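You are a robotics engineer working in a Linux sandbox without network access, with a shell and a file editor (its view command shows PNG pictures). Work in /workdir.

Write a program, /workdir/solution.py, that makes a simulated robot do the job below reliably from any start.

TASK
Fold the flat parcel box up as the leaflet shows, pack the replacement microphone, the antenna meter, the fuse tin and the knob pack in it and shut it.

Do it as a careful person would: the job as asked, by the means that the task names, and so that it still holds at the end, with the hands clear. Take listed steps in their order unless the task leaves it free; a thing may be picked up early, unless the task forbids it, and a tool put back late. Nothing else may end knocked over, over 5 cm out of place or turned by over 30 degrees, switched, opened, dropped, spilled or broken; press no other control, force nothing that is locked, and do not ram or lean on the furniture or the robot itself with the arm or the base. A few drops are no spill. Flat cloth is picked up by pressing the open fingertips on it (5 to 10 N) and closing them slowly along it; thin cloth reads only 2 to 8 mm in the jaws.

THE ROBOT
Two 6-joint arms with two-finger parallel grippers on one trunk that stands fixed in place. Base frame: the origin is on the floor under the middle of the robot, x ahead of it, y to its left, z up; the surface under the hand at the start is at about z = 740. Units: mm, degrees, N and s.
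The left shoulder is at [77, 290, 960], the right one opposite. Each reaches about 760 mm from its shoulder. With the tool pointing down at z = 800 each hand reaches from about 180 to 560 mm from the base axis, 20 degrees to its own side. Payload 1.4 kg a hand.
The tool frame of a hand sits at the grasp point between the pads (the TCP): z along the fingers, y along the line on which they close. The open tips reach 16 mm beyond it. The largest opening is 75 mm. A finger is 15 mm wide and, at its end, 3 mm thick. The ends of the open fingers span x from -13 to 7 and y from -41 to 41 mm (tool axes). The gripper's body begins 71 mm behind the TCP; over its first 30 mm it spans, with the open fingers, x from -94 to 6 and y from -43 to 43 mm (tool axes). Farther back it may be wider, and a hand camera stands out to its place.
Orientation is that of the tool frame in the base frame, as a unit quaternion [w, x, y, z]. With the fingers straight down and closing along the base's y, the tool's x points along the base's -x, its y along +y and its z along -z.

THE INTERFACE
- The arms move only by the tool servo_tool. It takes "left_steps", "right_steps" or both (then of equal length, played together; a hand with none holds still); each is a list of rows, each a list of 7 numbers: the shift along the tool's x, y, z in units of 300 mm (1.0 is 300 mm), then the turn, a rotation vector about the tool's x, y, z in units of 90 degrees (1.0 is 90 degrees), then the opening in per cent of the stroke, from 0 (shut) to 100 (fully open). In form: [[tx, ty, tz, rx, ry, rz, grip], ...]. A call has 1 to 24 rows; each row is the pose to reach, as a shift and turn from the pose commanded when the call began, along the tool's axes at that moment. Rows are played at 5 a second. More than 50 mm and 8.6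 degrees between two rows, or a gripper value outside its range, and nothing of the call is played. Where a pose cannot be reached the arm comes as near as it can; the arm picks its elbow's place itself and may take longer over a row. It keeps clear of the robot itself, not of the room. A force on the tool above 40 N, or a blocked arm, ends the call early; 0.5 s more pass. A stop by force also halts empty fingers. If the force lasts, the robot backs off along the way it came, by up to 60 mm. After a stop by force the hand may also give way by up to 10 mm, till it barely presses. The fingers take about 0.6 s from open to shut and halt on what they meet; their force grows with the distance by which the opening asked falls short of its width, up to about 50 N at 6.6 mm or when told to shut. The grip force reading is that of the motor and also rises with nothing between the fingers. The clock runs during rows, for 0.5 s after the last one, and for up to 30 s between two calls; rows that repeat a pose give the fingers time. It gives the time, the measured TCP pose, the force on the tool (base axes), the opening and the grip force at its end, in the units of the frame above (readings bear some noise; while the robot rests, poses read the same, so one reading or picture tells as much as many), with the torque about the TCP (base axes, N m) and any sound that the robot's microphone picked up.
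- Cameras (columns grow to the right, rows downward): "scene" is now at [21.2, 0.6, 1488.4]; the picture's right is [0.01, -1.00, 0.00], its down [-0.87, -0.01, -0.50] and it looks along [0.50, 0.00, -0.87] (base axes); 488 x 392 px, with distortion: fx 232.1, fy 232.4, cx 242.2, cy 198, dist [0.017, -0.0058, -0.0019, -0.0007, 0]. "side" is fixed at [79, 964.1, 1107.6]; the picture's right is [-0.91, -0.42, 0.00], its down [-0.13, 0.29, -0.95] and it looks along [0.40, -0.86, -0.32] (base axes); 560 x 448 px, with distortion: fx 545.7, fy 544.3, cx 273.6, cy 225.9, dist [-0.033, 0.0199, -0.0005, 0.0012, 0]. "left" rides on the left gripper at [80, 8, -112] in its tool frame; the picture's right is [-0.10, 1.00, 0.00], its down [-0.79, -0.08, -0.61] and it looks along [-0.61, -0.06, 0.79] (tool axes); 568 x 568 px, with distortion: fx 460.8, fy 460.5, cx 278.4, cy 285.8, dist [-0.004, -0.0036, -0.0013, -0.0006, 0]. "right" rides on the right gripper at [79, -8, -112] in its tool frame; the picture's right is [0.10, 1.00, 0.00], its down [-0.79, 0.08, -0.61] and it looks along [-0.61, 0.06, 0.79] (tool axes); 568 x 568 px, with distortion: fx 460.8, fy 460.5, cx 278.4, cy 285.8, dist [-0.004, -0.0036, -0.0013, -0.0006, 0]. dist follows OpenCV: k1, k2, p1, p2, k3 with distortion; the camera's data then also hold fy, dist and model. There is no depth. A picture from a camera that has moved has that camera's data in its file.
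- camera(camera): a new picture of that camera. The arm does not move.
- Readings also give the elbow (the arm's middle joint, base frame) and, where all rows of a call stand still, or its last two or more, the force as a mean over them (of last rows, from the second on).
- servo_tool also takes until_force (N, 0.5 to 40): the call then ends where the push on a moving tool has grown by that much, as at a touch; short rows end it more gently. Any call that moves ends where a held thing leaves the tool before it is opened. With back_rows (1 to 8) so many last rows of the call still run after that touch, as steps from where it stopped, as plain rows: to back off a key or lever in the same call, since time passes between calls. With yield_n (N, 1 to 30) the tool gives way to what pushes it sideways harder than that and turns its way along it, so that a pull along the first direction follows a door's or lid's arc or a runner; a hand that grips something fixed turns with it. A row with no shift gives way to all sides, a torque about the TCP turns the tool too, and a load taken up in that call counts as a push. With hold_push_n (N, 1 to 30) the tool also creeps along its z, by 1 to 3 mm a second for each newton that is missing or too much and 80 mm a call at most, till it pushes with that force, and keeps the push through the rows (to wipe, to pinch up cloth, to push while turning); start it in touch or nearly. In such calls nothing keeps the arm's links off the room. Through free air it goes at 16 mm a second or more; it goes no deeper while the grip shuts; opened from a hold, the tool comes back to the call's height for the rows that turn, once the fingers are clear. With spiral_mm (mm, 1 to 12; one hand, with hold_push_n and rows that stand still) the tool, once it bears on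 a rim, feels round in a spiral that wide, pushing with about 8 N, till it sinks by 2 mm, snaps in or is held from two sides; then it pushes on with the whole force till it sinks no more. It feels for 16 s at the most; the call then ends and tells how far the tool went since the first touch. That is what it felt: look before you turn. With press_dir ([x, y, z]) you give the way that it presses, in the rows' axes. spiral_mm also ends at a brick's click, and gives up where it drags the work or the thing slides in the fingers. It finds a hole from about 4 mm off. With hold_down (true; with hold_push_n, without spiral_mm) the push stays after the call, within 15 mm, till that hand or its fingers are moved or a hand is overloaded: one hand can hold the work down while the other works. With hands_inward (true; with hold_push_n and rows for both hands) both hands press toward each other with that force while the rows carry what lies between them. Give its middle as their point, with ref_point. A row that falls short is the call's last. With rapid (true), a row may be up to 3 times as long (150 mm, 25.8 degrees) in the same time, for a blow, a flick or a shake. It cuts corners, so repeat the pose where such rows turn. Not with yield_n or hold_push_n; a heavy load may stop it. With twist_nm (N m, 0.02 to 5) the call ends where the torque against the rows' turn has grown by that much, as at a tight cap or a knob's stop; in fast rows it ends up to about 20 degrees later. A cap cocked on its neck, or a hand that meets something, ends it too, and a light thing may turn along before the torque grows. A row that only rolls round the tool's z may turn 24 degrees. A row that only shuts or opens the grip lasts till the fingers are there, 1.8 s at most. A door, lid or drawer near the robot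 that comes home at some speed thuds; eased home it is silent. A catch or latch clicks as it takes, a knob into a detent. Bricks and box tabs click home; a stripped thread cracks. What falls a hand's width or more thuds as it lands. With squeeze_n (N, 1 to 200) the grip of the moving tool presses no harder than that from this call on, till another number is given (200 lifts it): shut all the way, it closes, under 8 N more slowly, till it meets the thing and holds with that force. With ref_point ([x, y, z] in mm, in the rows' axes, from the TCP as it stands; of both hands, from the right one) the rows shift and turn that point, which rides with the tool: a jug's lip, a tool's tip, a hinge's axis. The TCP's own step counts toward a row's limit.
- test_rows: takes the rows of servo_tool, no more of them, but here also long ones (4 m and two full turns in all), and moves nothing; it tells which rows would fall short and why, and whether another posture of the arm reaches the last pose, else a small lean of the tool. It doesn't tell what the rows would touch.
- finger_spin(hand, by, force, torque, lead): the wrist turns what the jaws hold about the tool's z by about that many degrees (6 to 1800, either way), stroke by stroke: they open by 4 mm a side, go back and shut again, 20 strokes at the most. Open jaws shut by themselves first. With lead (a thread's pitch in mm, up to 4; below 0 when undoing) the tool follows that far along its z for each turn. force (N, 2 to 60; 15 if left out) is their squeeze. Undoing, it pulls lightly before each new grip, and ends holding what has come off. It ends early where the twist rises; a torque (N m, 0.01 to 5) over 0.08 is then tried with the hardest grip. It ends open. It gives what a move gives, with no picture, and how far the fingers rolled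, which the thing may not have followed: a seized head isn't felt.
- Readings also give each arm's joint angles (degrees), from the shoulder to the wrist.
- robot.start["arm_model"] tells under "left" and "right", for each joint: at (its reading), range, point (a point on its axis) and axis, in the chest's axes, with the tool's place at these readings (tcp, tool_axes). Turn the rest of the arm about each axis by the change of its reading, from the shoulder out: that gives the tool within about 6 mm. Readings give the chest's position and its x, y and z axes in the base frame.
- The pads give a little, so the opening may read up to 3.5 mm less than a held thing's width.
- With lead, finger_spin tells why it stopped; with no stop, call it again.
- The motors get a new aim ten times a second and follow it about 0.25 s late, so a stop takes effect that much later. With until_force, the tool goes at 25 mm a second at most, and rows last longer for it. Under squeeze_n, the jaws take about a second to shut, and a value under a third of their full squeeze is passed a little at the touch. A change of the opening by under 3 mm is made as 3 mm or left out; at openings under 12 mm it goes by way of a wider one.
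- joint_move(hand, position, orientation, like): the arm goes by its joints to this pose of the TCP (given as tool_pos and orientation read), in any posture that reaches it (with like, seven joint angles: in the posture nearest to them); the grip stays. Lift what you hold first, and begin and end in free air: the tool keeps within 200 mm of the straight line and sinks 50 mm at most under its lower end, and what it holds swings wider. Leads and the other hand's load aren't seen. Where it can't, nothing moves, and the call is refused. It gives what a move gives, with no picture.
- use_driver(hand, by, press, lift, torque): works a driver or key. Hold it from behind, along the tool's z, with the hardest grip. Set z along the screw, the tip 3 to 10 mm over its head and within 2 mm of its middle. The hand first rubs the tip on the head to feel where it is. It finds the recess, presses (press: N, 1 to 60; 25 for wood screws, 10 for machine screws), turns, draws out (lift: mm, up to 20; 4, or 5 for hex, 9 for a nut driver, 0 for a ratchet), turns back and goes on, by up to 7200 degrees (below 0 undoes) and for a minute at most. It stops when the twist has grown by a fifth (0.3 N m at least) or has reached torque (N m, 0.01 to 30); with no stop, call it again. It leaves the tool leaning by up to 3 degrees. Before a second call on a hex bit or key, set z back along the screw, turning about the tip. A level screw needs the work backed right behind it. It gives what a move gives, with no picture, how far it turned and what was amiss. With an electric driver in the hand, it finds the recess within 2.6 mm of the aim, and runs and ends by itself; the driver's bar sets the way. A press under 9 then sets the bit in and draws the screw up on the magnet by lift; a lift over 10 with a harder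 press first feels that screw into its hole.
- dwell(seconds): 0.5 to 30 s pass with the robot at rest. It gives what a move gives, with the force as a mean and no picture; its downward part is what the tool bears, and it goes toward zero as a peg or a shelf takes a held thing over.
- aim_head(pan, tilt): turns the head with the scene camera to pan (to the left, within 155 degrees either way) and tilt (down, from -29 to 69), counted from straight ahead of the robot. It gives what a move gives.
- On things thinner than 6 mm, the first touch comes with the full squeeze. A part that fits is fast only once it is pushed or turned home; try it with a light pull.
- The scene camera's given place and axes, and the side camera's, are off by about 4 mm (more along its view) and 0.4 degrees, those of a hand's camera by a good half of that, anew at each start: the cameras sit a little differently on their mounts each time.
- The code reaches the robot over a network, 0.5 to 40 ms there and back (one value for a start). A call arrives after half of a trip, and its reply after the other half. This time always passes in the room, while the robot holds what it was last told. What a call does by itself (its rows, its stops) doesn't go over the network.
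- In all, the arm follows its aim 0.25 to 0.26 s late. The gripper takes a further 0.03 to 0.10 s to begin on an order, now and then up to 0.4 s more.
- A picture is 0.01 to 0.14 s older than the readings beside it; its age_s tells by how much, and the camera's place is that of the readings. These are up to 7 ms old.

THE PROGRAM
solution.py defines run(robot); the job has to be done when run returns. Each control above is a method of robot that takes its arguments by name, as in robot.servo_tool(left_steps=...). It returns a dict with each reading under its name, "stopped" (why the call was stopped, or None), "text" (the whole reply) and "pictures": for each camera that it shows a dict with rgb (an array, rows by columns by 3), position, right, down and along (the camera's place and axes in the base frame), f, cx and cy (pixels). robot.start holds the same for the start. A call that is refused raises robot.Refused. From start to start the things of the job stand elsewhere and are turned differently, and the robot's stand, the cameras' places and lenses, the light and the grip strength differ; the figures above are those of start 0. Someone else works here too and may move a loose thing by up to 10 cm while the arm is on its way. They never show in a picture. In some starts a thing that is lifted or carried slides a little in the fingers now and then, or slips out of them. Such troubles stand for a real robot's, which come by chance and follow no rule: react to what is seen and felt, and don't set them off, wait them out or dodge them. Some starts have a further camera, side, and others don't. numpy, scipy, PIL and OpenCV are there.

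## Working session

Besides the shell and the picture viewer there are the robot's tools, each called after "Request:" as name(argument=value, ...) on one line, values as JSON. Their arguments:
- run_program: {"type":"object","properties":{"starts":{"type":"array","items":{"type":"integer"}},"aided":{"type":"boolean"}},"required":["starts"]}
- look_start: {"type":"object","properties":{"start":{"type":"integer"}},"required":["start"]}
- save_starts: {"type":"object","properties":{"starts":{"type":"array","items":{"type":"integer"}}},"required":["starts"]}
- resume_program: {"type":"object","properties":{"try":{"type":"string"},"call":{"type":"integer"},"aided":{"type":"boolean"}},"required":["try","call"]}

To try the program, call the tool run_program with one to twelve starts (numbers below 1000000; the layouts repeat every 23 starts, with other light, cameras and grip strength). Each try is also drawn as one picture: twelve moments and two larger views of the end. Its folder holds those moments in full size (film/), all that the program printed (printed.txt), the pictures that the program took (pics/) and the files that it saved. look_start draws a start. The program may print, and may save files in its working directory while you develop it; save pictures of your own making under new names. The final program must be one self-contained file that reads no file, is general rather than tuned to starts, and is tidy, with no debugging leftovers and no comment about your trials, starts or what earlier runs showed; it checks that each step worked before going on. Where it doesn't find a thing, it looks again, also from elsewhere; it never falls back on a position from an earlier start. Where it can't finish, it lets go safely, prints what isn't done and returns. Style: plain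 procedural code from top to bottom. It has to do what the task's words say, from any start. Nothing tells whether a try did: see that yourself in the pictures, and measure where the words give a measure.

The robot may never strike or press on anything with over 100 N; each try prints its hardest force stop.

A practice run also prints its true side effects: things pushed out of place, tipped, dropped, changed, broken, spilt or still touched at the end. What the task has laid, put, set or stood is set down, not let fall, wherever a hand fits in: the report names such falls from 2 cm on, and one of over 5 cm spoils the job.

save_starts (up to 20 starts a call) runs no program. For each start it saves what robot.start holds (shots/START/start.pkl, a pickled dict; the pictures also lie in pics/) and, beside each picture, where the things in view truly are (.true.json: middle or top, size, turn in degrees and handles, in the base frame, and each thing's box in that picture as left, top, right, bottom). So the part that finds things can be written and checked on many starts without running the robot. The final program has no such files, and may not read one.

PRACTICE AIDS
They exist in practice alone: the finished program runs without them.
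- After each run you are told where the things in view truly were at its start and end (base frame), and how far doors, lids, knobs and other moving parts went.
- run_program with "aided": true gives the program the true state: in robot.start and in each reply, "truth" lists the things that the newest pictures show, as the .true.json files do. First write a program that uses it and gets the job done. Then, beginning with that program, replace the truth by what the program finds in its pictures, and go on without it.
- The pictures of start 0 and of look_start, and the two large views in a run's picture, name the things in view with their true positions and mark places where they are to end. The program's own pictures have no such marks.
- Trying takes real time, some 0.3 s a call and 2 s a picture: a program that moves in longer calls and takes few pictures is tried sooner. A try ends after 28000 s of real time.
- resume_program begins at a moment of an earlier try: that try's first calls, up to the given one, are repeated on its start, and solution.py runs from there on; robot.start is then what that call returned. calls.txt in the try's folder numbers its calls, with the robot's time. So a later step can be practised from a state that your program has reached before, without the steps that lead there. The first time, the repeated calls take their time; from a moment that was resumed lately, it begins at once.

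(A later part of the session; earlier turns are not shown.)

```bash
cd /workdir && cat src/a_kin.py src/b_move.py
```

```text
"""Fold the flat parcel box, pack the four things in it and shut it."""
import re

import cv2
import numpy as np
from scipy.ndimage import gaussian_filter, gaussian_filter1d, map_coordinates
from scipy.optimize import least_squares
from scipy.spatial import cKDTree
from scipy.spatial.transform import Rotation

# ---------------------------------------------------------------- geometry

X, Y, Z = np.eye(3)
DOWN = np.diag([-1., 1., -1.])
SIDE = {'left': 1, 'right': -1}
LIMITS = np.array([[-148, 173], [-88, 118], [24, 175], [-88, 88], [2, 178], [-118, 118]], float)
STIFFNESS = np.array([80., 80, 80, 10, 10, 10])      # N m per radian
FRICTION = np.array([.47, 1.3, .85, .8, .8, .8])     # degrees by which a joint trails its aim
BACKLASH = np.array([.17, 0, 0, .05, .1, .16])
TIP = np.array([.5, 0, 16])                          # middle of the finger ends, tool frame
HULL = np.array([[x, y * s, z] for s in (-1, 1) for x, y, z in
                 [(0, 41, 16), (-94, 62, -52), (7, 62, -52), (98, 26, -100), (-94, 43, -110)]], float)
TABLE = 740.


def unit(v):
    return np.asarray(v, float) / np.linalg.norm(v)


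def turn(vector):
    """Rotation matrix of a rotation vector in degrees."""
    return cv2.Rodrigues(np.radians(np.asarray(vector, float)))[0]


def rot(axis, degrees):
    return turn(unit(axis) * degrees)


def turn_of(R):
    return np.degrees(Rotation.from_matrix(R).as_rotvec())


def frame(z, x):
    """Tool axes with the fingers along z and the camera's side toward x."""
    z = unit(z)
    x = unit(x - z * np.dot(x, z))
    return np.array([x, np.cross(z, x), z]).T


def forward(hand, q):
    """TCP, tool axes, joint places and joint axes at the joint angles q."""
    s = SIDE[hand]
    R = rot(Z, -s * q[0])
    p1 = np.array([60., 300 * s, 960])
    p2 = p1 + R[:, 0] * 20
    axes = [-s * Z, R[:, 1], R[:, 1], R[:, 1]]
    R = R @ rot(Y, q[1])
    p3 = p2 + R[:, 2] * 264
    R = R @ rot(Y, q[2] - 90)
    p4 = p3 + R @ [245, 0, 60]
    R = R @ rot(Y, q[3] - 90)
    p5 = p4 - R[:, 2] * 74
    axes.append(s * R[:, 0])
    R = R @ rot(X, s * (q[4] - 90))
    axes.append(s * R[:, 2])
    R = R @ rot(Z, s * q[5])
    return p5 + R @ [-44, 0, -166.3], R @ DOWN, np.array([p1, p2, p3, p4, p5, p5]), np.array(axes)


def inverse(hand, p, R):
    """Joint angles for a tool pose, and the room left to the nearest limit (below 0: out of reach)."""
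    s = SIDE[hand]
    wrist = p - 44 * R[:, 0] - 166.3 * R[:, 2] - [60, 300 * s, 960]
    azimuth = np.degrees(np.arctan2(wrist[1], wrist[0]))
    M = rot(Z, -azimuth) @ R @ DOWN
    lean = np.degrees(np.arcsin(np.clip(-M[1, 2], -1, 1)))
    pitch = np.degrees(np.arctan2(M[0, 2], M[2, 2]))
    M = rot(X, -lean) @ rot(Y, -pitch) @ M
    r = np.hypot(wrist[0], wrist[1]) - 20 + 74 * np.sin(np.radians(pitch))
    z = wrist[2] + 74 * np.cos(np.radians(pitch))
    span, fore = np.hypot(r, z), np.hypot(245, 60)
    bend = np.arccos(np.clip((span ** 2 - 264 ** 2 - fore ** 2) / (2 * 264 * fore), -1, 1))
    q2 = np.degrees(np.arctan2(r, z) - np.arctan2(fore * np.sin(bend), 264 + fore * np.cos(bend)))
    q3 = np.degrees(bend + np.arctan2(60, 245))
    q = np.array([-s * azimuth, q2, q3, pitch + 180 - q2 - q3, 90 + s * lean,
                  s * np.degrees(np.arctan2(M[1, 0], M[0, 0]))])
    return q, min((q - LIMITS[:, 0]).min(), (LIMITS[:, 1] - q).min(), (260 + fore - span) / 2 - 3)


def balls(hand, q, gap):
    """The arm as a set of balls: their middles and radii."""
    p, R, places, axes = forward(hand, q)
    tool = lambda *point: p + R @ point
    rods = [(places[1], places[2], 45, 6), (places[2], places[2], 60, 1), (places[2], places[3], 40, 7),
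            (places[3], places[4], 38, 3), (places[4], places[4] + axes[4] * SIDE[hand] * 62, 36, 3),
            (tool(-44, 0, -90), tool(-44, 0, -170), 32, 4), (tool(0, 0, -125), tool(82, 0, -118), 22, 4)]
    rods += [(tool(x, -27, -87), tool(x, 27, -87), 21, 3) for x in (-10, -44, -78)]
    for s in (-1, 1):
        rods += [(tool(0, s * gap / 2, 8), tool(-30, s * (gap / 2 + 4), -32), 13, 4),
                 (tool(-8, s * (gap / 2 + 9), -54), tool(-78, s * (gap / 2 + 9), -60), 17, 4)]
    return (np.vstack([np.linspace(a, b, n) for a, b, radius, n in rods]),
            np.concatenate([[radius] * n for a, b, radius, n in rods]))

# ---------------------------------------------------------------- moving

S = {}       # the robot, its newest readings and what is known of the room
ARM = {}     # for each hand: its calibration and what it was last told


class GiveUp(Exception):
    pass


def call(name, **arguments):
    reply = getattr(S['robot'], name)(**arguments)
    S['read'] = {**S['read'], **reply}
    S['clicks'] += str(reply.get('heard')).count('click')
    return reply


def motors(hand):
    return np.delete(np.array(S['read'][hand + '_joint angles'], float), 2)


def joints(hand):
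    return motors(hand) - BACKLASH * np.clip((ARM[hand]['told'] - motors(hand)) / .2, -1, 1)


def opening(hand):
    return S['read'][hand + '_opening']


def true_pose(hand, q):
    p, R = forward(hand, q + ARM[hand]['offset'])[:2]
    return p + ARM[hand]['shift'], R


def solve(hand, p, R):
    """Joint readings at which the tool truly has this pose, and the room to the limits."""
    q, room = inverse(hand, p - ARM[hand]['shift'], R)
    q = q - ARM[hand]['offset']
    return q, min(room + 3, (q - LIMITS[:, 0]).min(), (LIMITS[:, 1] - q).min())


def nearest(hand, p, R, point):
    """Joint readings that bring a tool point to p, with the tool turned as nearly to R as the joints allow."""
    q, room = solve(hand, p - R @ point, R)
    if room > 2:
        return q

    def errors(q):
        at, axes = true_pose(hand, q)
        return np.r_[at + axes @ point - p, turn_of(axes @ R.T) / 4]

    offset = ARM[hand]['offset']
    low, high = LIMITS[:, 0] + np.maximum(2, -1 - offset), LIMITS[:, 1] - np.maximum(2, offset - 1)
    fit = least_squares(errors, np.clip(q, low + .1, high - .1), bounds=(low, high))
    S['eased'] = max(S.get('eased', 0), 4 * np.abs(fit.fun).max())
    if np.abs(fit.fun).max() > 4:
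        raise GiveUp('a pose is out of the %s arm\'s reach' % hand)
    return fit.x


def where(hand, point=TIP):
    p, R = true_pose(hand, joints(hand))
    return p + R @ point


def arm_gap(readings, gaps):
    """The room between the two arms at these joint readings and openings."""
    (a, r), (b, s) = (balls(hand, readings[hand] + ARM[hand]['offset'], gaps[hand]) for hand in SIDE)
    apart = a[:, None] - b + ARM['left']['shift'] - ARM['right']['shift']
    return (np.linalg.norm(apart, axis=2) - r[:, None] - s).min()


def yielding(hand, q, force, point):
    """By how many degrees the soft joints must be overdriven to push with this force at a tool point."""
    p, R, places, axes = forward(hand, q)
    return np.degrees((np.cross(p + R @ point - places, force) * axes).sum(1) / 1000 / STIFFNESS)


def take_over(hand):
    """Start planning from where the arm stands."""
    q = motors(hand)
    ARM[hand].update(q=q, told=q, way=np.zeros(6), push=np.zeros(6), force=np.zeros(3))


def begin(robot):
    S.update(robot=robot, read=dict(robot.start), clicks=0, gains={}, items={},
             fold={name: 0. for name in PANELS if name != 'base'})
    for hand in SIDE:
        ARM[hand] = dict(offset=np.zeros(6), shift=np.zeros(3), mount=np.zeros(6), grip=100.,
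                         lead=FRICTION.copy(), sag=np.zeros(6))
        take_over(hand)


def aim(hand, q, push, grip):
    """One row: the joint aims that bring the arm to q against its friction."""
    arm = ARM[hand]
    arm['way'] = np.clip(arm['way'] + (q + push - arm['q'] - arm['push']) / .15, -1, 1)
    arm.update(q=q, push=push)
    told = q + arm['lead'] * arm['way'] + arm['sag'] + push
    return np.clip(told, LIMITS[:, 0] + .7, LIMITS[:, 1] - .7), grip, q


def plan(hand, stops, point=TIP, step=35., angle=7., gap=None, force=(0, 0, 0), rest=0, rows=1):
    """Rows that carry a tool point in straight lines through stops, each a place and tool axes."""
    arm = ARM[hand]
    p0, R0 = true_pose(hand, arm['q'])
    p0, push0, poses = p0 + R0 @ point, arm['push'], []
    for p, R in stops:
        p, R = p0 if p is None else p, R0 if R is None else R
        spin = turn_of(R0.T @ R)
        n = int(np.ceil(max(np.linalg.norm(p - p0) / step, np.linalg.norm(spin) / angle, rows)))
        poses += [(p0 + (p - p0) * i / n, R0 @ turn(spin * i / n)) for i in range(1, n + 1)]
        p0, R0 = p, R
    path = [nearest(hand, p, R, point) for p, R in poses]
    grip = arm['grip'] if gap is None else gap / .75
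    aims, arm['force'] = [], np.array(force, float)
    for i, q in enumerate(path):
        share = min(1., (i + 1) / min(len(path), max(rows, 3)))
        push = push0 * (1 - share) + yielding(hand, q, arm['force'], point) * share
        aims.append(aim(hand, q, push, grip))
    return aims + aims[-1:] * rest


def reached(hand, aims, remark):
    """The joint aims that are in force after one of these rows fell short."""
    row, short, angle = map(float, re.search(r'\(row (\d+).*?by ([\d.]+) mm and ([\d.]+)', remark).groups())
    a, b = aims[int(row) - 1:int(row) + 1]
    (p0, R0), (p1, R1) = forward(hand, a)[:2], forward(hand, b)[:2]
    length = np.linalg.norm(p1 - p0) + 3 * np.linalg.norm(turn_of(R0.T @ R1))
    return b + (a - b) * min(1., (short + 3 * angle) / max(length, 1e-6))


def play(plans, **options):
    """Play the rows of one hand or of both. Tells whether all of them ran."""
    queue = {hand: [] for hand in plans}
    last = {hand: ARM[hand]['told'] for hand in plans}
    for i in range(max(map(len, plans.values()))):
        rows = {hand: plans[hand][min(i, len(plans[hand]) - 1)] for hand in plans}
        room = arm_gap({hand: rows[hand][2] if hand in rows else ARM[hand]['q'] for hand in SIDE},
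                       {hand: max(rows[hand][1] * .75 if hand in rows else 0, opening(hand)) for hand in SIDE})
        S['room'] = min(S.get('room', 999), room)
        if room < 0:
            for hand in plans:
                ARM[hand]['q'] = motors(hand)
            raise GiveUp('the arms would touch')
        pairs = [(forward(hand, last[hand]), forward(hand, rows[hand][0])) for hand in plans]
        n = int(max(max(np.linalg.norm(b[0] - a[0]) / 44, np.linalg.norm(turn_of(a[1].T @ b[1])) / 7.8)
                    for a, b in pairs)) + 1
        for hand, (q, grip, _) in rows.items():
            queue[hand] += [(last[hand] + (q - last[hand]) * j / n, grip) for j in range(1, n + 1)]
            last[hand] = q
    for first in range(0, max(map(len, queue.values())), 20):
        steps, aims = {}, {hand: [ARM[hand]['told']] for hand in plans}
        for hand in plans:
            p0, R0 = forward(hand, ARM[hand]['told'])[:2]
            steps[hand + '_steps'] = []
            for q, grip in queue[hand][first:first + 20]:
                p, R = forward(hand, q)[:2]
                row = [*R0.T @ (p - p0) / 300, *turn_of(R0.T @ R) / 90, np.clip(grip, 0, 100)]
                steps[hand + '_steps'].append([float(value) for value in row])
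                ARM[hand].update(told=q, grip=grip)
                aims[hand].append(q)
        reply = call('servo_tool', **steps, **options)
        short = {key.split()[0]: remark for key, remark in reply.items() if 'out of reach' in key}
        if reply['stopped'] or short:
            for hand in plans:
                take_over(hand)
                if hand in short and not reply['stopped']:
                    ARM[hand]['told'] = reached(hand, aims[hand], short[hand])
            for hand in set(SIDE) - set(plans) if reply['stopped'] else []:
                arm = ARM[hand]
                arm['told'] = motors(hand)
                if arm['force'].any():
                    move(hand, (None, None), force=arm['force'], rows=3)
            return False
    return True


def move(hand, *stops, squeeze=None, **how):
    return play({hand: plan(hand, stops, **how)}, **({'squeeze_n': squeeze} if squeeze else {}))


def steer(hand, stop, point=TIP, most=6., **how):
    """A short move against a springy load: what the arm falls short by raises the push of the next one."""
    arm = ARM[hand]
    move(hand, stop, point=point, force=arm['force'], **how)
    p, R = true_pose(hand, arm['q'])
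    miss = p + R @ point - where(hand, point)
    p, R, places, axes = forward(hand, arm['q'])
    levers = np.cross(axes, p + R @ point - places)
    give = levers.T @ (levers / STIFFNESS[:, None]) / 1000
    force = arm['force'] + .7 * np.linalg.solve(give + np.eye(3) * .7, miss)
    arm['force'] = force * min(1., most / max(np.linalg.norm(force), 1e-9))
    return miss


def sweep_joints(hand, goal, gap=None):
    """Rows that go to these joint readings by the joints."""
    arm = ARM[hand]
    grip, arm['force'] = arm['grip'] if gap is None else gap / .75, np.zeros(3)
    path = np.linspace(arm['q'], goal, int(np.abs(goal - arm['q']).max() / 7) + 2)
    return [aim(hand, q, np.zeros(6), grip) for q in path[1:]]


def settle(hand, point=TIP, within=1.):
    """In free air, learn the joints' friction and sag till the arm stands where it should."""
    arm = ARM[hand]
    play({hand: [aim(hand, arm['q'], arm['push'], arm['grip'])]})
    for _ in range(4):
        p, R = true_pose(hand, arm['q'])
        miss = arm['q'] - joints(hand)
        if np.linalg.norm(p + R @ point - where(hand, point)) < within and np.abs(miss).max() < .45:
            break
        off = np.abs(miss) > [.09, .09, .09, .17, .17, .25]
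        lesson = np.clip(miss, -.6, .6) * (np.abs(arm['way']) > .9) * off
        arm['lead'] = np.clip(arm['lead'] + lesson * arm['way'] / 2, .6 * FRICTION, 1.5 * FRICTION)
        arm['sag'] = np.clip(arm['sag'] + lesson / 2, -1.2, 1.2)
        arm['way'] = np.where(off, np.sign(miss), arm['way'])
        play({hand: [aim(hand, arm['q'], arm['push'], arm['grip'])] * 2})
```

```bash
cd /workdir && cat src/e_fold.py
```

```text
# ---------------------------------------------------------------- working the card

def fingertip(R, toward, gap):
    """The tool point at the end of that finger which lies toward a direction."""
    return TIP + np.sign(R[:, 1] @ toward) * Y * gap / 2


def tilted(camera, toward=X, degrees=0.):
    """Tool axes with the camera on one side and the hand leaning over toward a level direction."""
    return rot(np.cross(Z, toward), degrees) @ frame(-Z, camera)


def springs_to(angle):
    """The angle at which a crease comes to rest after it was held at this one."""
    return .62 * angle - 6


def about(name, by):
    return {name: (S['fold'][name] - by, S['fold'][name] + by)}


def let_go(hand, gap=36, back=50):
    """Open the fingers and draw them off along their length."""
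    if ARM[hand]['force'].any():
        move(hand, (where(hand), None), rows=3)
    move(hand, (None, None), gap=gap, rest=1)
    p, R = true_pose(hand, ARM[hand]['q'])
    stops = [(p + R @ (TIP - d * Z), R) for d in range(5, back + 1, 5)]
    move(hand, (None, None), *[stop for stop in stops if room_at(hand, *stop) > -4][-1:], step=15)
    settle(hand, within=4)


def grab(hand, pose, gap, ranges, width=2.8, squeeze=22, back=55):
    """Take a wall or a panel by its faces."""
    for _ in range(3):
        p, R = approach(hand, pose, back, gap, ranges)
        move(hand, (p - (back - 12) * R[:, 2], R), (p, R), step=12)
        settle(hand, within=2)
        st(hand, 'around')
        if np.linalg.norm(where(hand) - p) < 9:
            move(hand, (None, None), gap=0, squeeze=squeeze, rest=4)
            st(hand, 'gripped')
            if abs(opening(hand) - width) < 1.6:
                return
        let_go(hand, gap, back)
    raise GiveUp('the card could not be taken')


def touch_down(hand, p, press, point=TIP, along=-Z):
    """Lower a tool point slowly onto a surface at about p and press on it. Gives the place where it rests."""
    move(hand, (p + 5 * Z, None), point=point, step=3)
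    move(hand, (p - 3 * Z, None), point=point, step=1.5, force=-press / 3 * Z)
    p = np.r_[p[:2], where(hand, point)[2]]
    move(hand, (p, None), point=point, force=press * along, rows=5)
    return p


def hold_down(hand, pose, press=20):
    """Pin the card to the table with the shut fingers."""
    p, R = pose()
    travel(hand, p + 45 * Z, R, 0)
    settle(hand, within=3)
    look(hand)
    p, R = pose()
    move(hand, (p + 14 * Z, R), step=15)
    settle(hand, within=2)
    touch_down(hand, p + 3 * Z, press)
    st(hand, 'hold')


def lift_off(hand):
    move(hand, (where(hand), None), rows=3)
    move(hand, (where(hand) + 40 * Z, None), step=15)


def roll_up(foot, rolled, inner, goal, now, hold):
    """Roll the pinching left hand about its pressing fingertip and back. Gives the panel's likely angle."""
    hand, point = 'left', inner(opening('left'))
    most = max(roll for roll in range(goal + 1) if roll == 0 or room_at(hand, foot, rolled(roll), point) > 1)
    move(hand, (foot, rolled(most)), point=point, angle=2.5, rest=10, **hold)
    st(hand, 'roll %d' % most, inner(opening(hand)))
    move(hand, (foot, rolled(max(0, springs_to(most) - .38 * now))), point=inner(opening(hand)), angle=5, **hold)
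    return springs_to(now + most) - 4


def pinch_up(name, spot, out, camera, length, enough, goal=44, back=0, squeeze=8, press=12, inset=5, slide=2, slant=0.):
    """Raise a flat panel: one fingertip presses beside its crease, the other takes its edge, and the hand rolls."""
    hand = 'left'
    rolled = lambda roll: rot(np.cross(way(*out), Z), roll) @ tilted(way(*camera), way(*camera), back)
    inner = lambda gap: fingertip(rolled(0), -way(*out), gap)
    above = lambda: (place(*spot) + (37.5 - inset) * way(*out), rolled(-2.5))
    for _ in range(8):
        approach(hand, above, 62, 75, {name: (-4, min(75, S['fold'][name] + 32))})
        now = S['fold'][name]
        if enough():
            return
        width = length * np.cos(np.radians(now)) + 1.5 * np.sin(np.radians(now))
        gap = min(75., width + 13)
        foot = place(*spot) - inset * way(*out) + 3 * Z
        move(hand, (foot + (now + 18) * Z, rolled(-2.5)), (foot + 10 * Z, None), point=inner(gap), gap=gap, step=15)
        settle(hand, inner(gap))
        along = -Z - slant * way(*out)
        foot = touch_down(hand, foot, press, inner(gap), along) + slide * way(*out)
        st(hand, 'press', inner(gap))
        hold = dict(force=press * along)
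        rows = []
        for gap in np.linspace(gap, width + inset - 3, max(2, int((gap - width - inset + 3) / 3.2) + 1))[1:]:
            rows += plan(hand, [(foot, None)], point=inner(gap), gap=gap, rows=2, **hold)
        play({hand: rows}, squeeze_n=200)
        move(hand, (None, None), point=inner(gap), gap=0, squeeze=squeeze, rest=2, **hold)
        gap = opening(hand)
        st(hand, 'sq', inner(gap))
        if gap > width - 12:
            S['fold'][name] = max(now, roll_up(foot, rolled, inner, goal, now, hold))
        move(hand, (foot + 3 * Z, None), point=inner(75), gap=75, rest=2)
        foot = foot - 3 * way(*out)
        move(hand, (foot + 8 * Z, rolled(0)), (foot + 60 * Z, None), point=inner(75))
    raise GiveUp('the %s could not be raised' % name)


# ---------------------------------------------------------------- the side walls and their ears

ENDS = {-1: 'near', 1: 'far'}
SIDE_GRIPS = [(w, v) for w in (-1, 1) for v in (20, 0, 40, -20, -40)]      # the camera's side, the place on the wall
PIN = (0, -125, 0, 36)


def pin_pose(u, v, azimuth, lean, pose=None):
    toward = rot(Z, azimuth) @ -heading(pose)[:, 1]
    return to_room([u, v, 0], pose), tilted(toward, toward, lean)


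def grip_room(stops, others, gap=75):
    """The least room that the left arm has at these poses, with the right arm at any of the other joint readings."""
    room = min(room_at('left', *stop, gap=gap) for stop in stops)
    return room if room < 0 else min(room, *((arm_gap(dict(left=solve('left', p - R @ TIP, R)[0], right=other), dict(
        left=gap, right=0)) - 10) / 2 for p, R in stops for other in others))


def pinch_room(e, grip):
    camera = way(0, grip[0], 0)
    stops = [(place(e * u, grip[1], z), tilted(camera, way(-e, 0, 0), roll))
             for u, z, roll in ((134, 0, -3), (130, 62, -3), (118, 22, 40))]
    return grip_room(stops, [ARM['right']['q']])


def pinch_side(e, angle):
    name, (w, v) = ENDS[e] + ' side', max(SIDE_GRIPS, key=lambda grip: min(pinch_room(e, grip), 10))
    if S['fold'][name] < angle:
        pinch_up(name, (96.5 * e, v, 0), (e, 0, 0), (0, w, 0), 61, lambda: S['fold'][name] >= angle,
                 press=10, slant=np.interp(place(96.5 * e, v, 0)[0], (295, 345), (.33, 0)))


def side_pose(e, grip, angle=90., aside=-1.5, pose=None):
    """The upright tool's pose beside a side wall's edge, with the fingertips 19 mm below that edge."""
    a = np.radians(angle)
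    return (to_room([e * (96.5 + 61 * np.cos(a) + 1.5 * np.sin(a) + aside), grip[1], 61 * np.sin(a) - 17.5], pose),
            tilted(grip[0] * heading(pose)[:, 1]))


def take_side(e, grip):
    """Straddle a side wall that stands ajar and close the fingers along its arc, till it is upright between them."""
    hand, name = 'left', ENDS[e] + ' side'
    span = lambda angle: (19 * np.cos(np.radians(angle)) + 3) / np.sin(np.radians(angle))
    around = lambda: side_pose(e, grip, max(27, S['fold'][name]), -span(max(27, S['fold'][name])) / 2)
    p, R = approach(hand, around, 55, 70, about(name, 16))
    now = max(27, S['fold'][name])
    move(hand, (p + 32 * Z, R), gap=min(70, span(now) + 26), step=12)
    settle(hand, within=2)
    move(hand, (p, R), step=8, rest=1)
    st(hand, 'around')
    if np.linalg.norm(where(hand) - p) < 7:
        rows = plan(hand, [(p, R)], gap=span(now), rows=3)
        for angle in np.linspace(now, 75, 7)[1:]:
            rows += plan(hand, [side_pose(e, grip, angle, -span(angle) / 2)], gap=max(12, span(angle)), rows=2)
        play({hand: rows}, squeeze_n=200)
        move(hand, side_pose(e, grip), gap=0, squeeze=25, rows=3, rest=3)
        st(hand, 'gripped')


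def slide_blank():
    """Take the blank by a side wall, slide it to where both hands reach all of it, and pin it there."""
    hand = 'left'
    e = max(ENDS, key=lambda e: min(6, max(pinch_room(e, grip) for grip in SIDE_GRIPS)))
    name, pin = ENDS[e] + ' side', pin_pose(*PIN, S['work'])
    pinning = [solve('right', pin[0] + z * Z - pin[1] @ TIP, pin[1])[0] for z in (0, 45)]
    path = lambda grip: [side_pose(e, grip, pose=S['box'] + (S['work'] - S['box']) * share) for share in np.linspace(0, 1, 7)]
    held = lambda: abs(opening(hand) - 2.8) < 1.6
    for _ in range(8):
        if not held():
            pinch_side(e, 27)
            grip = max(SIDE_GRIPS, key=lambda grip: min(10, grip_room(path(grip)[-1:], pinning, 50), *(
                room_at(hand, *stop) for stop in path(grip) + [side_pose(e, grip, 30, -20)])))
            take_side(e, grip)
        if held():
            S['fold'][name] = 88
            S['box'] = S['box'] + np.r_[(where(hand) - path(grip)[0][0])[:2], 0]
            look(hand, spread=8)
            if (np.abs(S['box'] - S['work']) < [3.5, 7, 2.5]).all():
                break
            stops, slip = path(grip), where(hand) - path(grip)[0][0]
            move(hand, *[(p + slip + 5 * Z, R) for p, R in stops], step=10, angle=2.5)
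            settle(hand, within=2)
            move(hand, (stops[-1][0] + slip + Z, None), rest=1)
            S['box'] = S['work'].copy()
            st(hand, 'carried')
        if not held():
            S['fold'][name] = min(S['fold'][name], 46)
            let_go(hand, 75)
            inspect(hand, {name: (0, 70)})
    if not held() or (np.abs(S['box'] - S['work']) > [8, 15, 5]).any():
        raise GiveUp('the blank could not be brought within reach')
    hold_down('right', lambda: pin_pose(*PIN))
    move(hand, (where(hand) + way(8 * e, 0, 0), None), gap=75, rows=4, rest=1)
    S['fold'][name] = 50
    let_go(hand, 75)


def sweep_side(e, most, v=20):
    """With the blank held down, draw a side wall up and over with the pad of the outer finger."""
    hand, name = 'left', ENDS[e] + ' side'
    axes = lambda: tilted(way(0, -1, 0), way(0, 1, 0), 12)
    pad = fingertip(axes(), way(e, 0, 0), 75)

    def tip(angle, wide=0., back=0.):
        c, s = np.cos(np.radians(angle)), np.sin(np.radians(angle))
        if angle < 90:
            return place(e * (96.5 + 61 * c + 1.5 * s + wide), v, max(6., 61 * s - 18)) - back * axes()[:, 2], axes()
        return place(e * (96.5 + 43 * c + 1.5 * s + wide), v, 43 * s - 1.5 * c + 1.5), axes()

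    def normal(angle):
        slope = np.radians(max(angle, 90))
        return way(-e * np.sin(slope), 0, np.cos(slope))

    approach(hand, lambda: (tip(S['fold'][name], 11)[0] + axes() @ (TIP - pad), axes()), 52, 75, about(name, 14))
    now = S['fold'][name]
    move(hand, tip(now, 11, 30), point=pad, step=12)
    settle(hand, pad, 2)
    move(hand, tip(now, 11), point=pad, step=8, rest=1)
    st(hand, 'behind', pad)
    move(hand, tip(now), point=pad, step=3, force=3.5 * normal(now), rest=1)
    for angle in np.linspace(now, 90, int(abs(90 - now) / 18) + 2)[1:]:
        steer(hand, tip(angle), point=pad, step=5, most=8)
    st(hand, 'upright', pad)
    play({hand: sum((plan(hand, [tip(angle)], pad, force=3.8 * normal(angle)) for angle in np.arange(most, 90, -5)[::-1]), [])})
    for force in np.arange(4.5, 11, 1.2):
        u, _, z = heading().T @ (where(hand, pad) - place(96.5 * e, v, 0))
        if np.degrees(np.arctan2(z + 2, e * u)) > most:
            break
        move(hand, (None, None), point=pad, force=force * normal(most), rest=1)
    call('dwell', seconds=6)
    st(hand, 'waited %.1f' % force, pad)
    move(hand, *[tip(angle) for angle in np.linspace(most, 80, 11)[1:]], tip(80, 8), point=pad)
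    move(hand, (tip(80, 8)[0] + 50 * Z, None), point=pad)
    settle(hand, within=4)
    S['fold'][name] = springs_to(most)
    inspect(hand, {name: (now - 15, 105)})


def fold_sides():
    slide_blank()
    for e in sorted(ENDS, key=lambda e: -S['fold'][ENDS[e] + ' side']):
        for most in (148, 151, 154, 156, None):
            if S['fold'][ENDS[e] + ' side'] > 80:
                break
            if most is None:
                raise GiveUp('a side wall does not stay up')
            pinch_side(e, 25)
            sweep_side(e, most)


def ear_pose(e, w, angle, side=87, up=44, out=38):
    """The tool's pose with an ear between its fingers."""
    s, a = np.radians([side, angle])
    crease = way(e * np.cos(s), 0, np.sin(s))
    along = way(0, w, 0) * np.cos(a) + way(-e * np.sin(s), 0, np.cos(s)) * np.sin(a)
    return place(e * 96.5, w * 75.8, 1.5) + up * crease + out * along, frame(-crease, e * along)


def fold_ear(e, w):
    hand, name = 'left', '%s %s ear' % (ENDS[e], 'front' if w < 0 else 'back')
    pose = lambda: (ear_pose(e, w, S['fold'][name], S['fold'][ENDS[e] + ' side'])[0], ear_pose(e, w, S['fold'][name])[1])
    for most in (152, 156, 158):
        grab(hand, pose, 44, about(name, 25), squeeze=20, back=50)
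        move(hand, *[ear_pose(e, w, angle) for angle in np.linspace(S['fold'][name], most, 22)])
        call('dwell', seconds=4)
        st(hand, 'waited')
        S['fold'][name] = springs_to(most)
        move(hand, *[ear_pose(e, w, angle) for angle in np.linspace(most, S['fold'][name], 9)[1:]])
        let_go(hand, 30)
        inspect(hand, {name: (20, 120)})
        if S['fold'][name] > 76:
            return
    raise GiveUp('the %s does not stay in' % name)


def fold_ears():
    for ears, pin in ([(-1, -1)], (80, -197, 20, 37)), ([(1, -1), (-1, 1), (1, 1)], (-45, -192, -30, 36)):
        park('left')
        lift_off('right')
        hold_down('right', lambda: pin_pose(*pin))
        for e, w in ears:
            fold_ear(e, w)
    lift_off('right')
    park('right')


# ---------------------------------------------------------------- the double front wall

# The inner fingertip's way over the front wall's top: its angle and distance from it, the hand's lean and opening.
ROLL = [(25, 18, 35, 0), (35, 18, 35, 0), (45, 18, 35, 0), (55, 19, 35, 0), (62, 20, 32, 0), (66, 22, 28, 0),
        (66, 24, 28, 22), (66, 26, 28, 44), (70, 28, 28, 66), (78, 30, 26, 66), (90, 33, 24, 64), (105, 35, 20, 60),
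        (120, 37, 15, 55), (135, 40, 10, 50), (148, 45, 5, 45), (156, 50, 2, 42)]


def front_pose(v, z, lean, u=-10):
    return place(u, v, z), rot(way(0, 1, 0), -15) @ tilted(way(-1, 0, 0), way(0, -1, 0), lean)


def lift_front():
    """With the box held down, press one pad against the inner wall's edge and lift the whole front by it."""
    hand, axes = 'right', lambda: tilted(way(-1, 0, 0), way(0, -1, 0), 28)
    pad = fingertip(axes(), way(0, -1, 0), 16)
    ray = lambda angle: way(0, -np.cos(np.radians(angle)), np.sin(np.radians(angle)))
    for push in 6.7, 7.5, 6.2, 8, None:
        approach(hand, lambda: (place(-10, -205, 12), axes()), 55, 16, {'front': (-3, 45)})
        if S['fold']['front'] > 6:
            return
        if push is None:
            raise GiveUp('the front wall could not be raised')
        move(hand, (place(-10, -214, 12), axes()), point=pad, step=12)
        settle(hand, pad)
        p = touch_down(hand, place(-10, -214, 0), 7, pad)
        st(hand, 'floor', pad)
        move(hand, (p + way(0, 9, 0), None), point=pad, step=2, force=way(0, 1.5, -7))
        move(hand, (None, None), point=pad, force=way(0, 7.5, -7), rows=5)
        st(hand, 'edge', pad)
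        hinge = p + way(0, 135, 0)
        for angle in 0, 3, 7, 12, 18, 26, 35, 43:
            force = np.interp(angle, (3, 12), (7.5, push)) * -ray(angle) + 1.2 * ray(angle + 90)
            move(hand, (hinge + 126 * ray(angle), None), point=pad, step=4, rows=3, force=force)
        st(hand, 'lift', pad)
        call('dwell', seconds=2)
        move(hand, (hinge + 126 * ray(24), None), point=pad, step=8, force=-2 * ray(24))
        move(hand, (hinge + 150 * ray(24), None), point=pad, step=8)
        st(hand, 'left', pad)


def roll_front():
    """Scoop up the front wall, roll the inner wall over it and squeeze the two together."""
    hand, inward = 'right', way(0, 1, 0)
    inner = lambda gap: fingertip(front_pose(0, 0, 0)[1], inward, gap)
    travel(hand, *front_pose(-228, 40, 28), 0)
    move(hand, front_pose(-222, 10, 28), front_pose(-200, 9, 28), step=8)
    st(hand, 'under')
    for v, z in (-192, 28), (-178, 50):
        move(hand, front_pose(v, z, 28), step=4, force=way(0, 1.2, .3))
    for v, z in (-150, 74), (-118, 86), (-90, 87), (-78, 86):
        steer(hand, front_pose(v, z, 28), step=6)
    st(hand, 'up')
    for angle, d, lean, gap in ROLL:
        a = np.radians(angle)
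        steer(hand, front_pose(-77 + d * np.sin(a), 66.5 + d * np.cos(a), lean), point=inner(gap), gap=gap,
              step=5, angle=3, most=10, squeeze=200)
        if angle in (62, 90, 120, 156): st(hand, 'roll %d' % angle, inner(gap))
    move(hand, (None, None), point=inner(gap), force=ARM[hand]['force'])


def seat_front(clicks):
    """Squeeze the two walls together and, holding them lightly, rub the inner one down till its tabs click."""
    hand = 'right'
    for press in 12, 16, 20:
        move(hand, front_pose(-72, 17, 0), gap=0, squeeze=200, rows=5, force=-2 * Z, rest=6)
        st(hand, 'squeezed')
        if S['clicks'] >= clicks or abs(opening(hand) - 9) > 2.5:
            break
        p = where(hand)
        move(hand, (p, None), gap=0, squeeze=7, rest=3)
        move(hand, (p - 8 * Z, None), force=-press * Z, rows=4, rest=1)
        st(hand, 'rubbed')
        move(hand, (where(hand), None), rows=3)
        if S['clicks'] >= clicks:
            break
        move(hand, front_pose(-75, 24, 0), gap=15, rows=3, rest=1)
    move(hand, front_pose(-75, 16, 0), gap=34, rows=3, rest=2)
    move(hand, front_pose(-78, 70, 6), front_pose(-85, 100, 12))


def fold_front():
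    hold_down('left', lambda: (place(0, 50, 0), tilted(way(0, 1, 0), way(0, 1, 0), 30)), 24)
    lift_front()
    clicks = S['clicks'] + 2
    for _ in range(3):
        roll_front()
        seat_front(clicks)
        if S['clicks'] >= clicks:
            break
    else:
        raise GiveUp('the tabs of the front wall did not click home')
    S['fold'].update(front=90, top=81, inner=99)
    lift_off('left')
```

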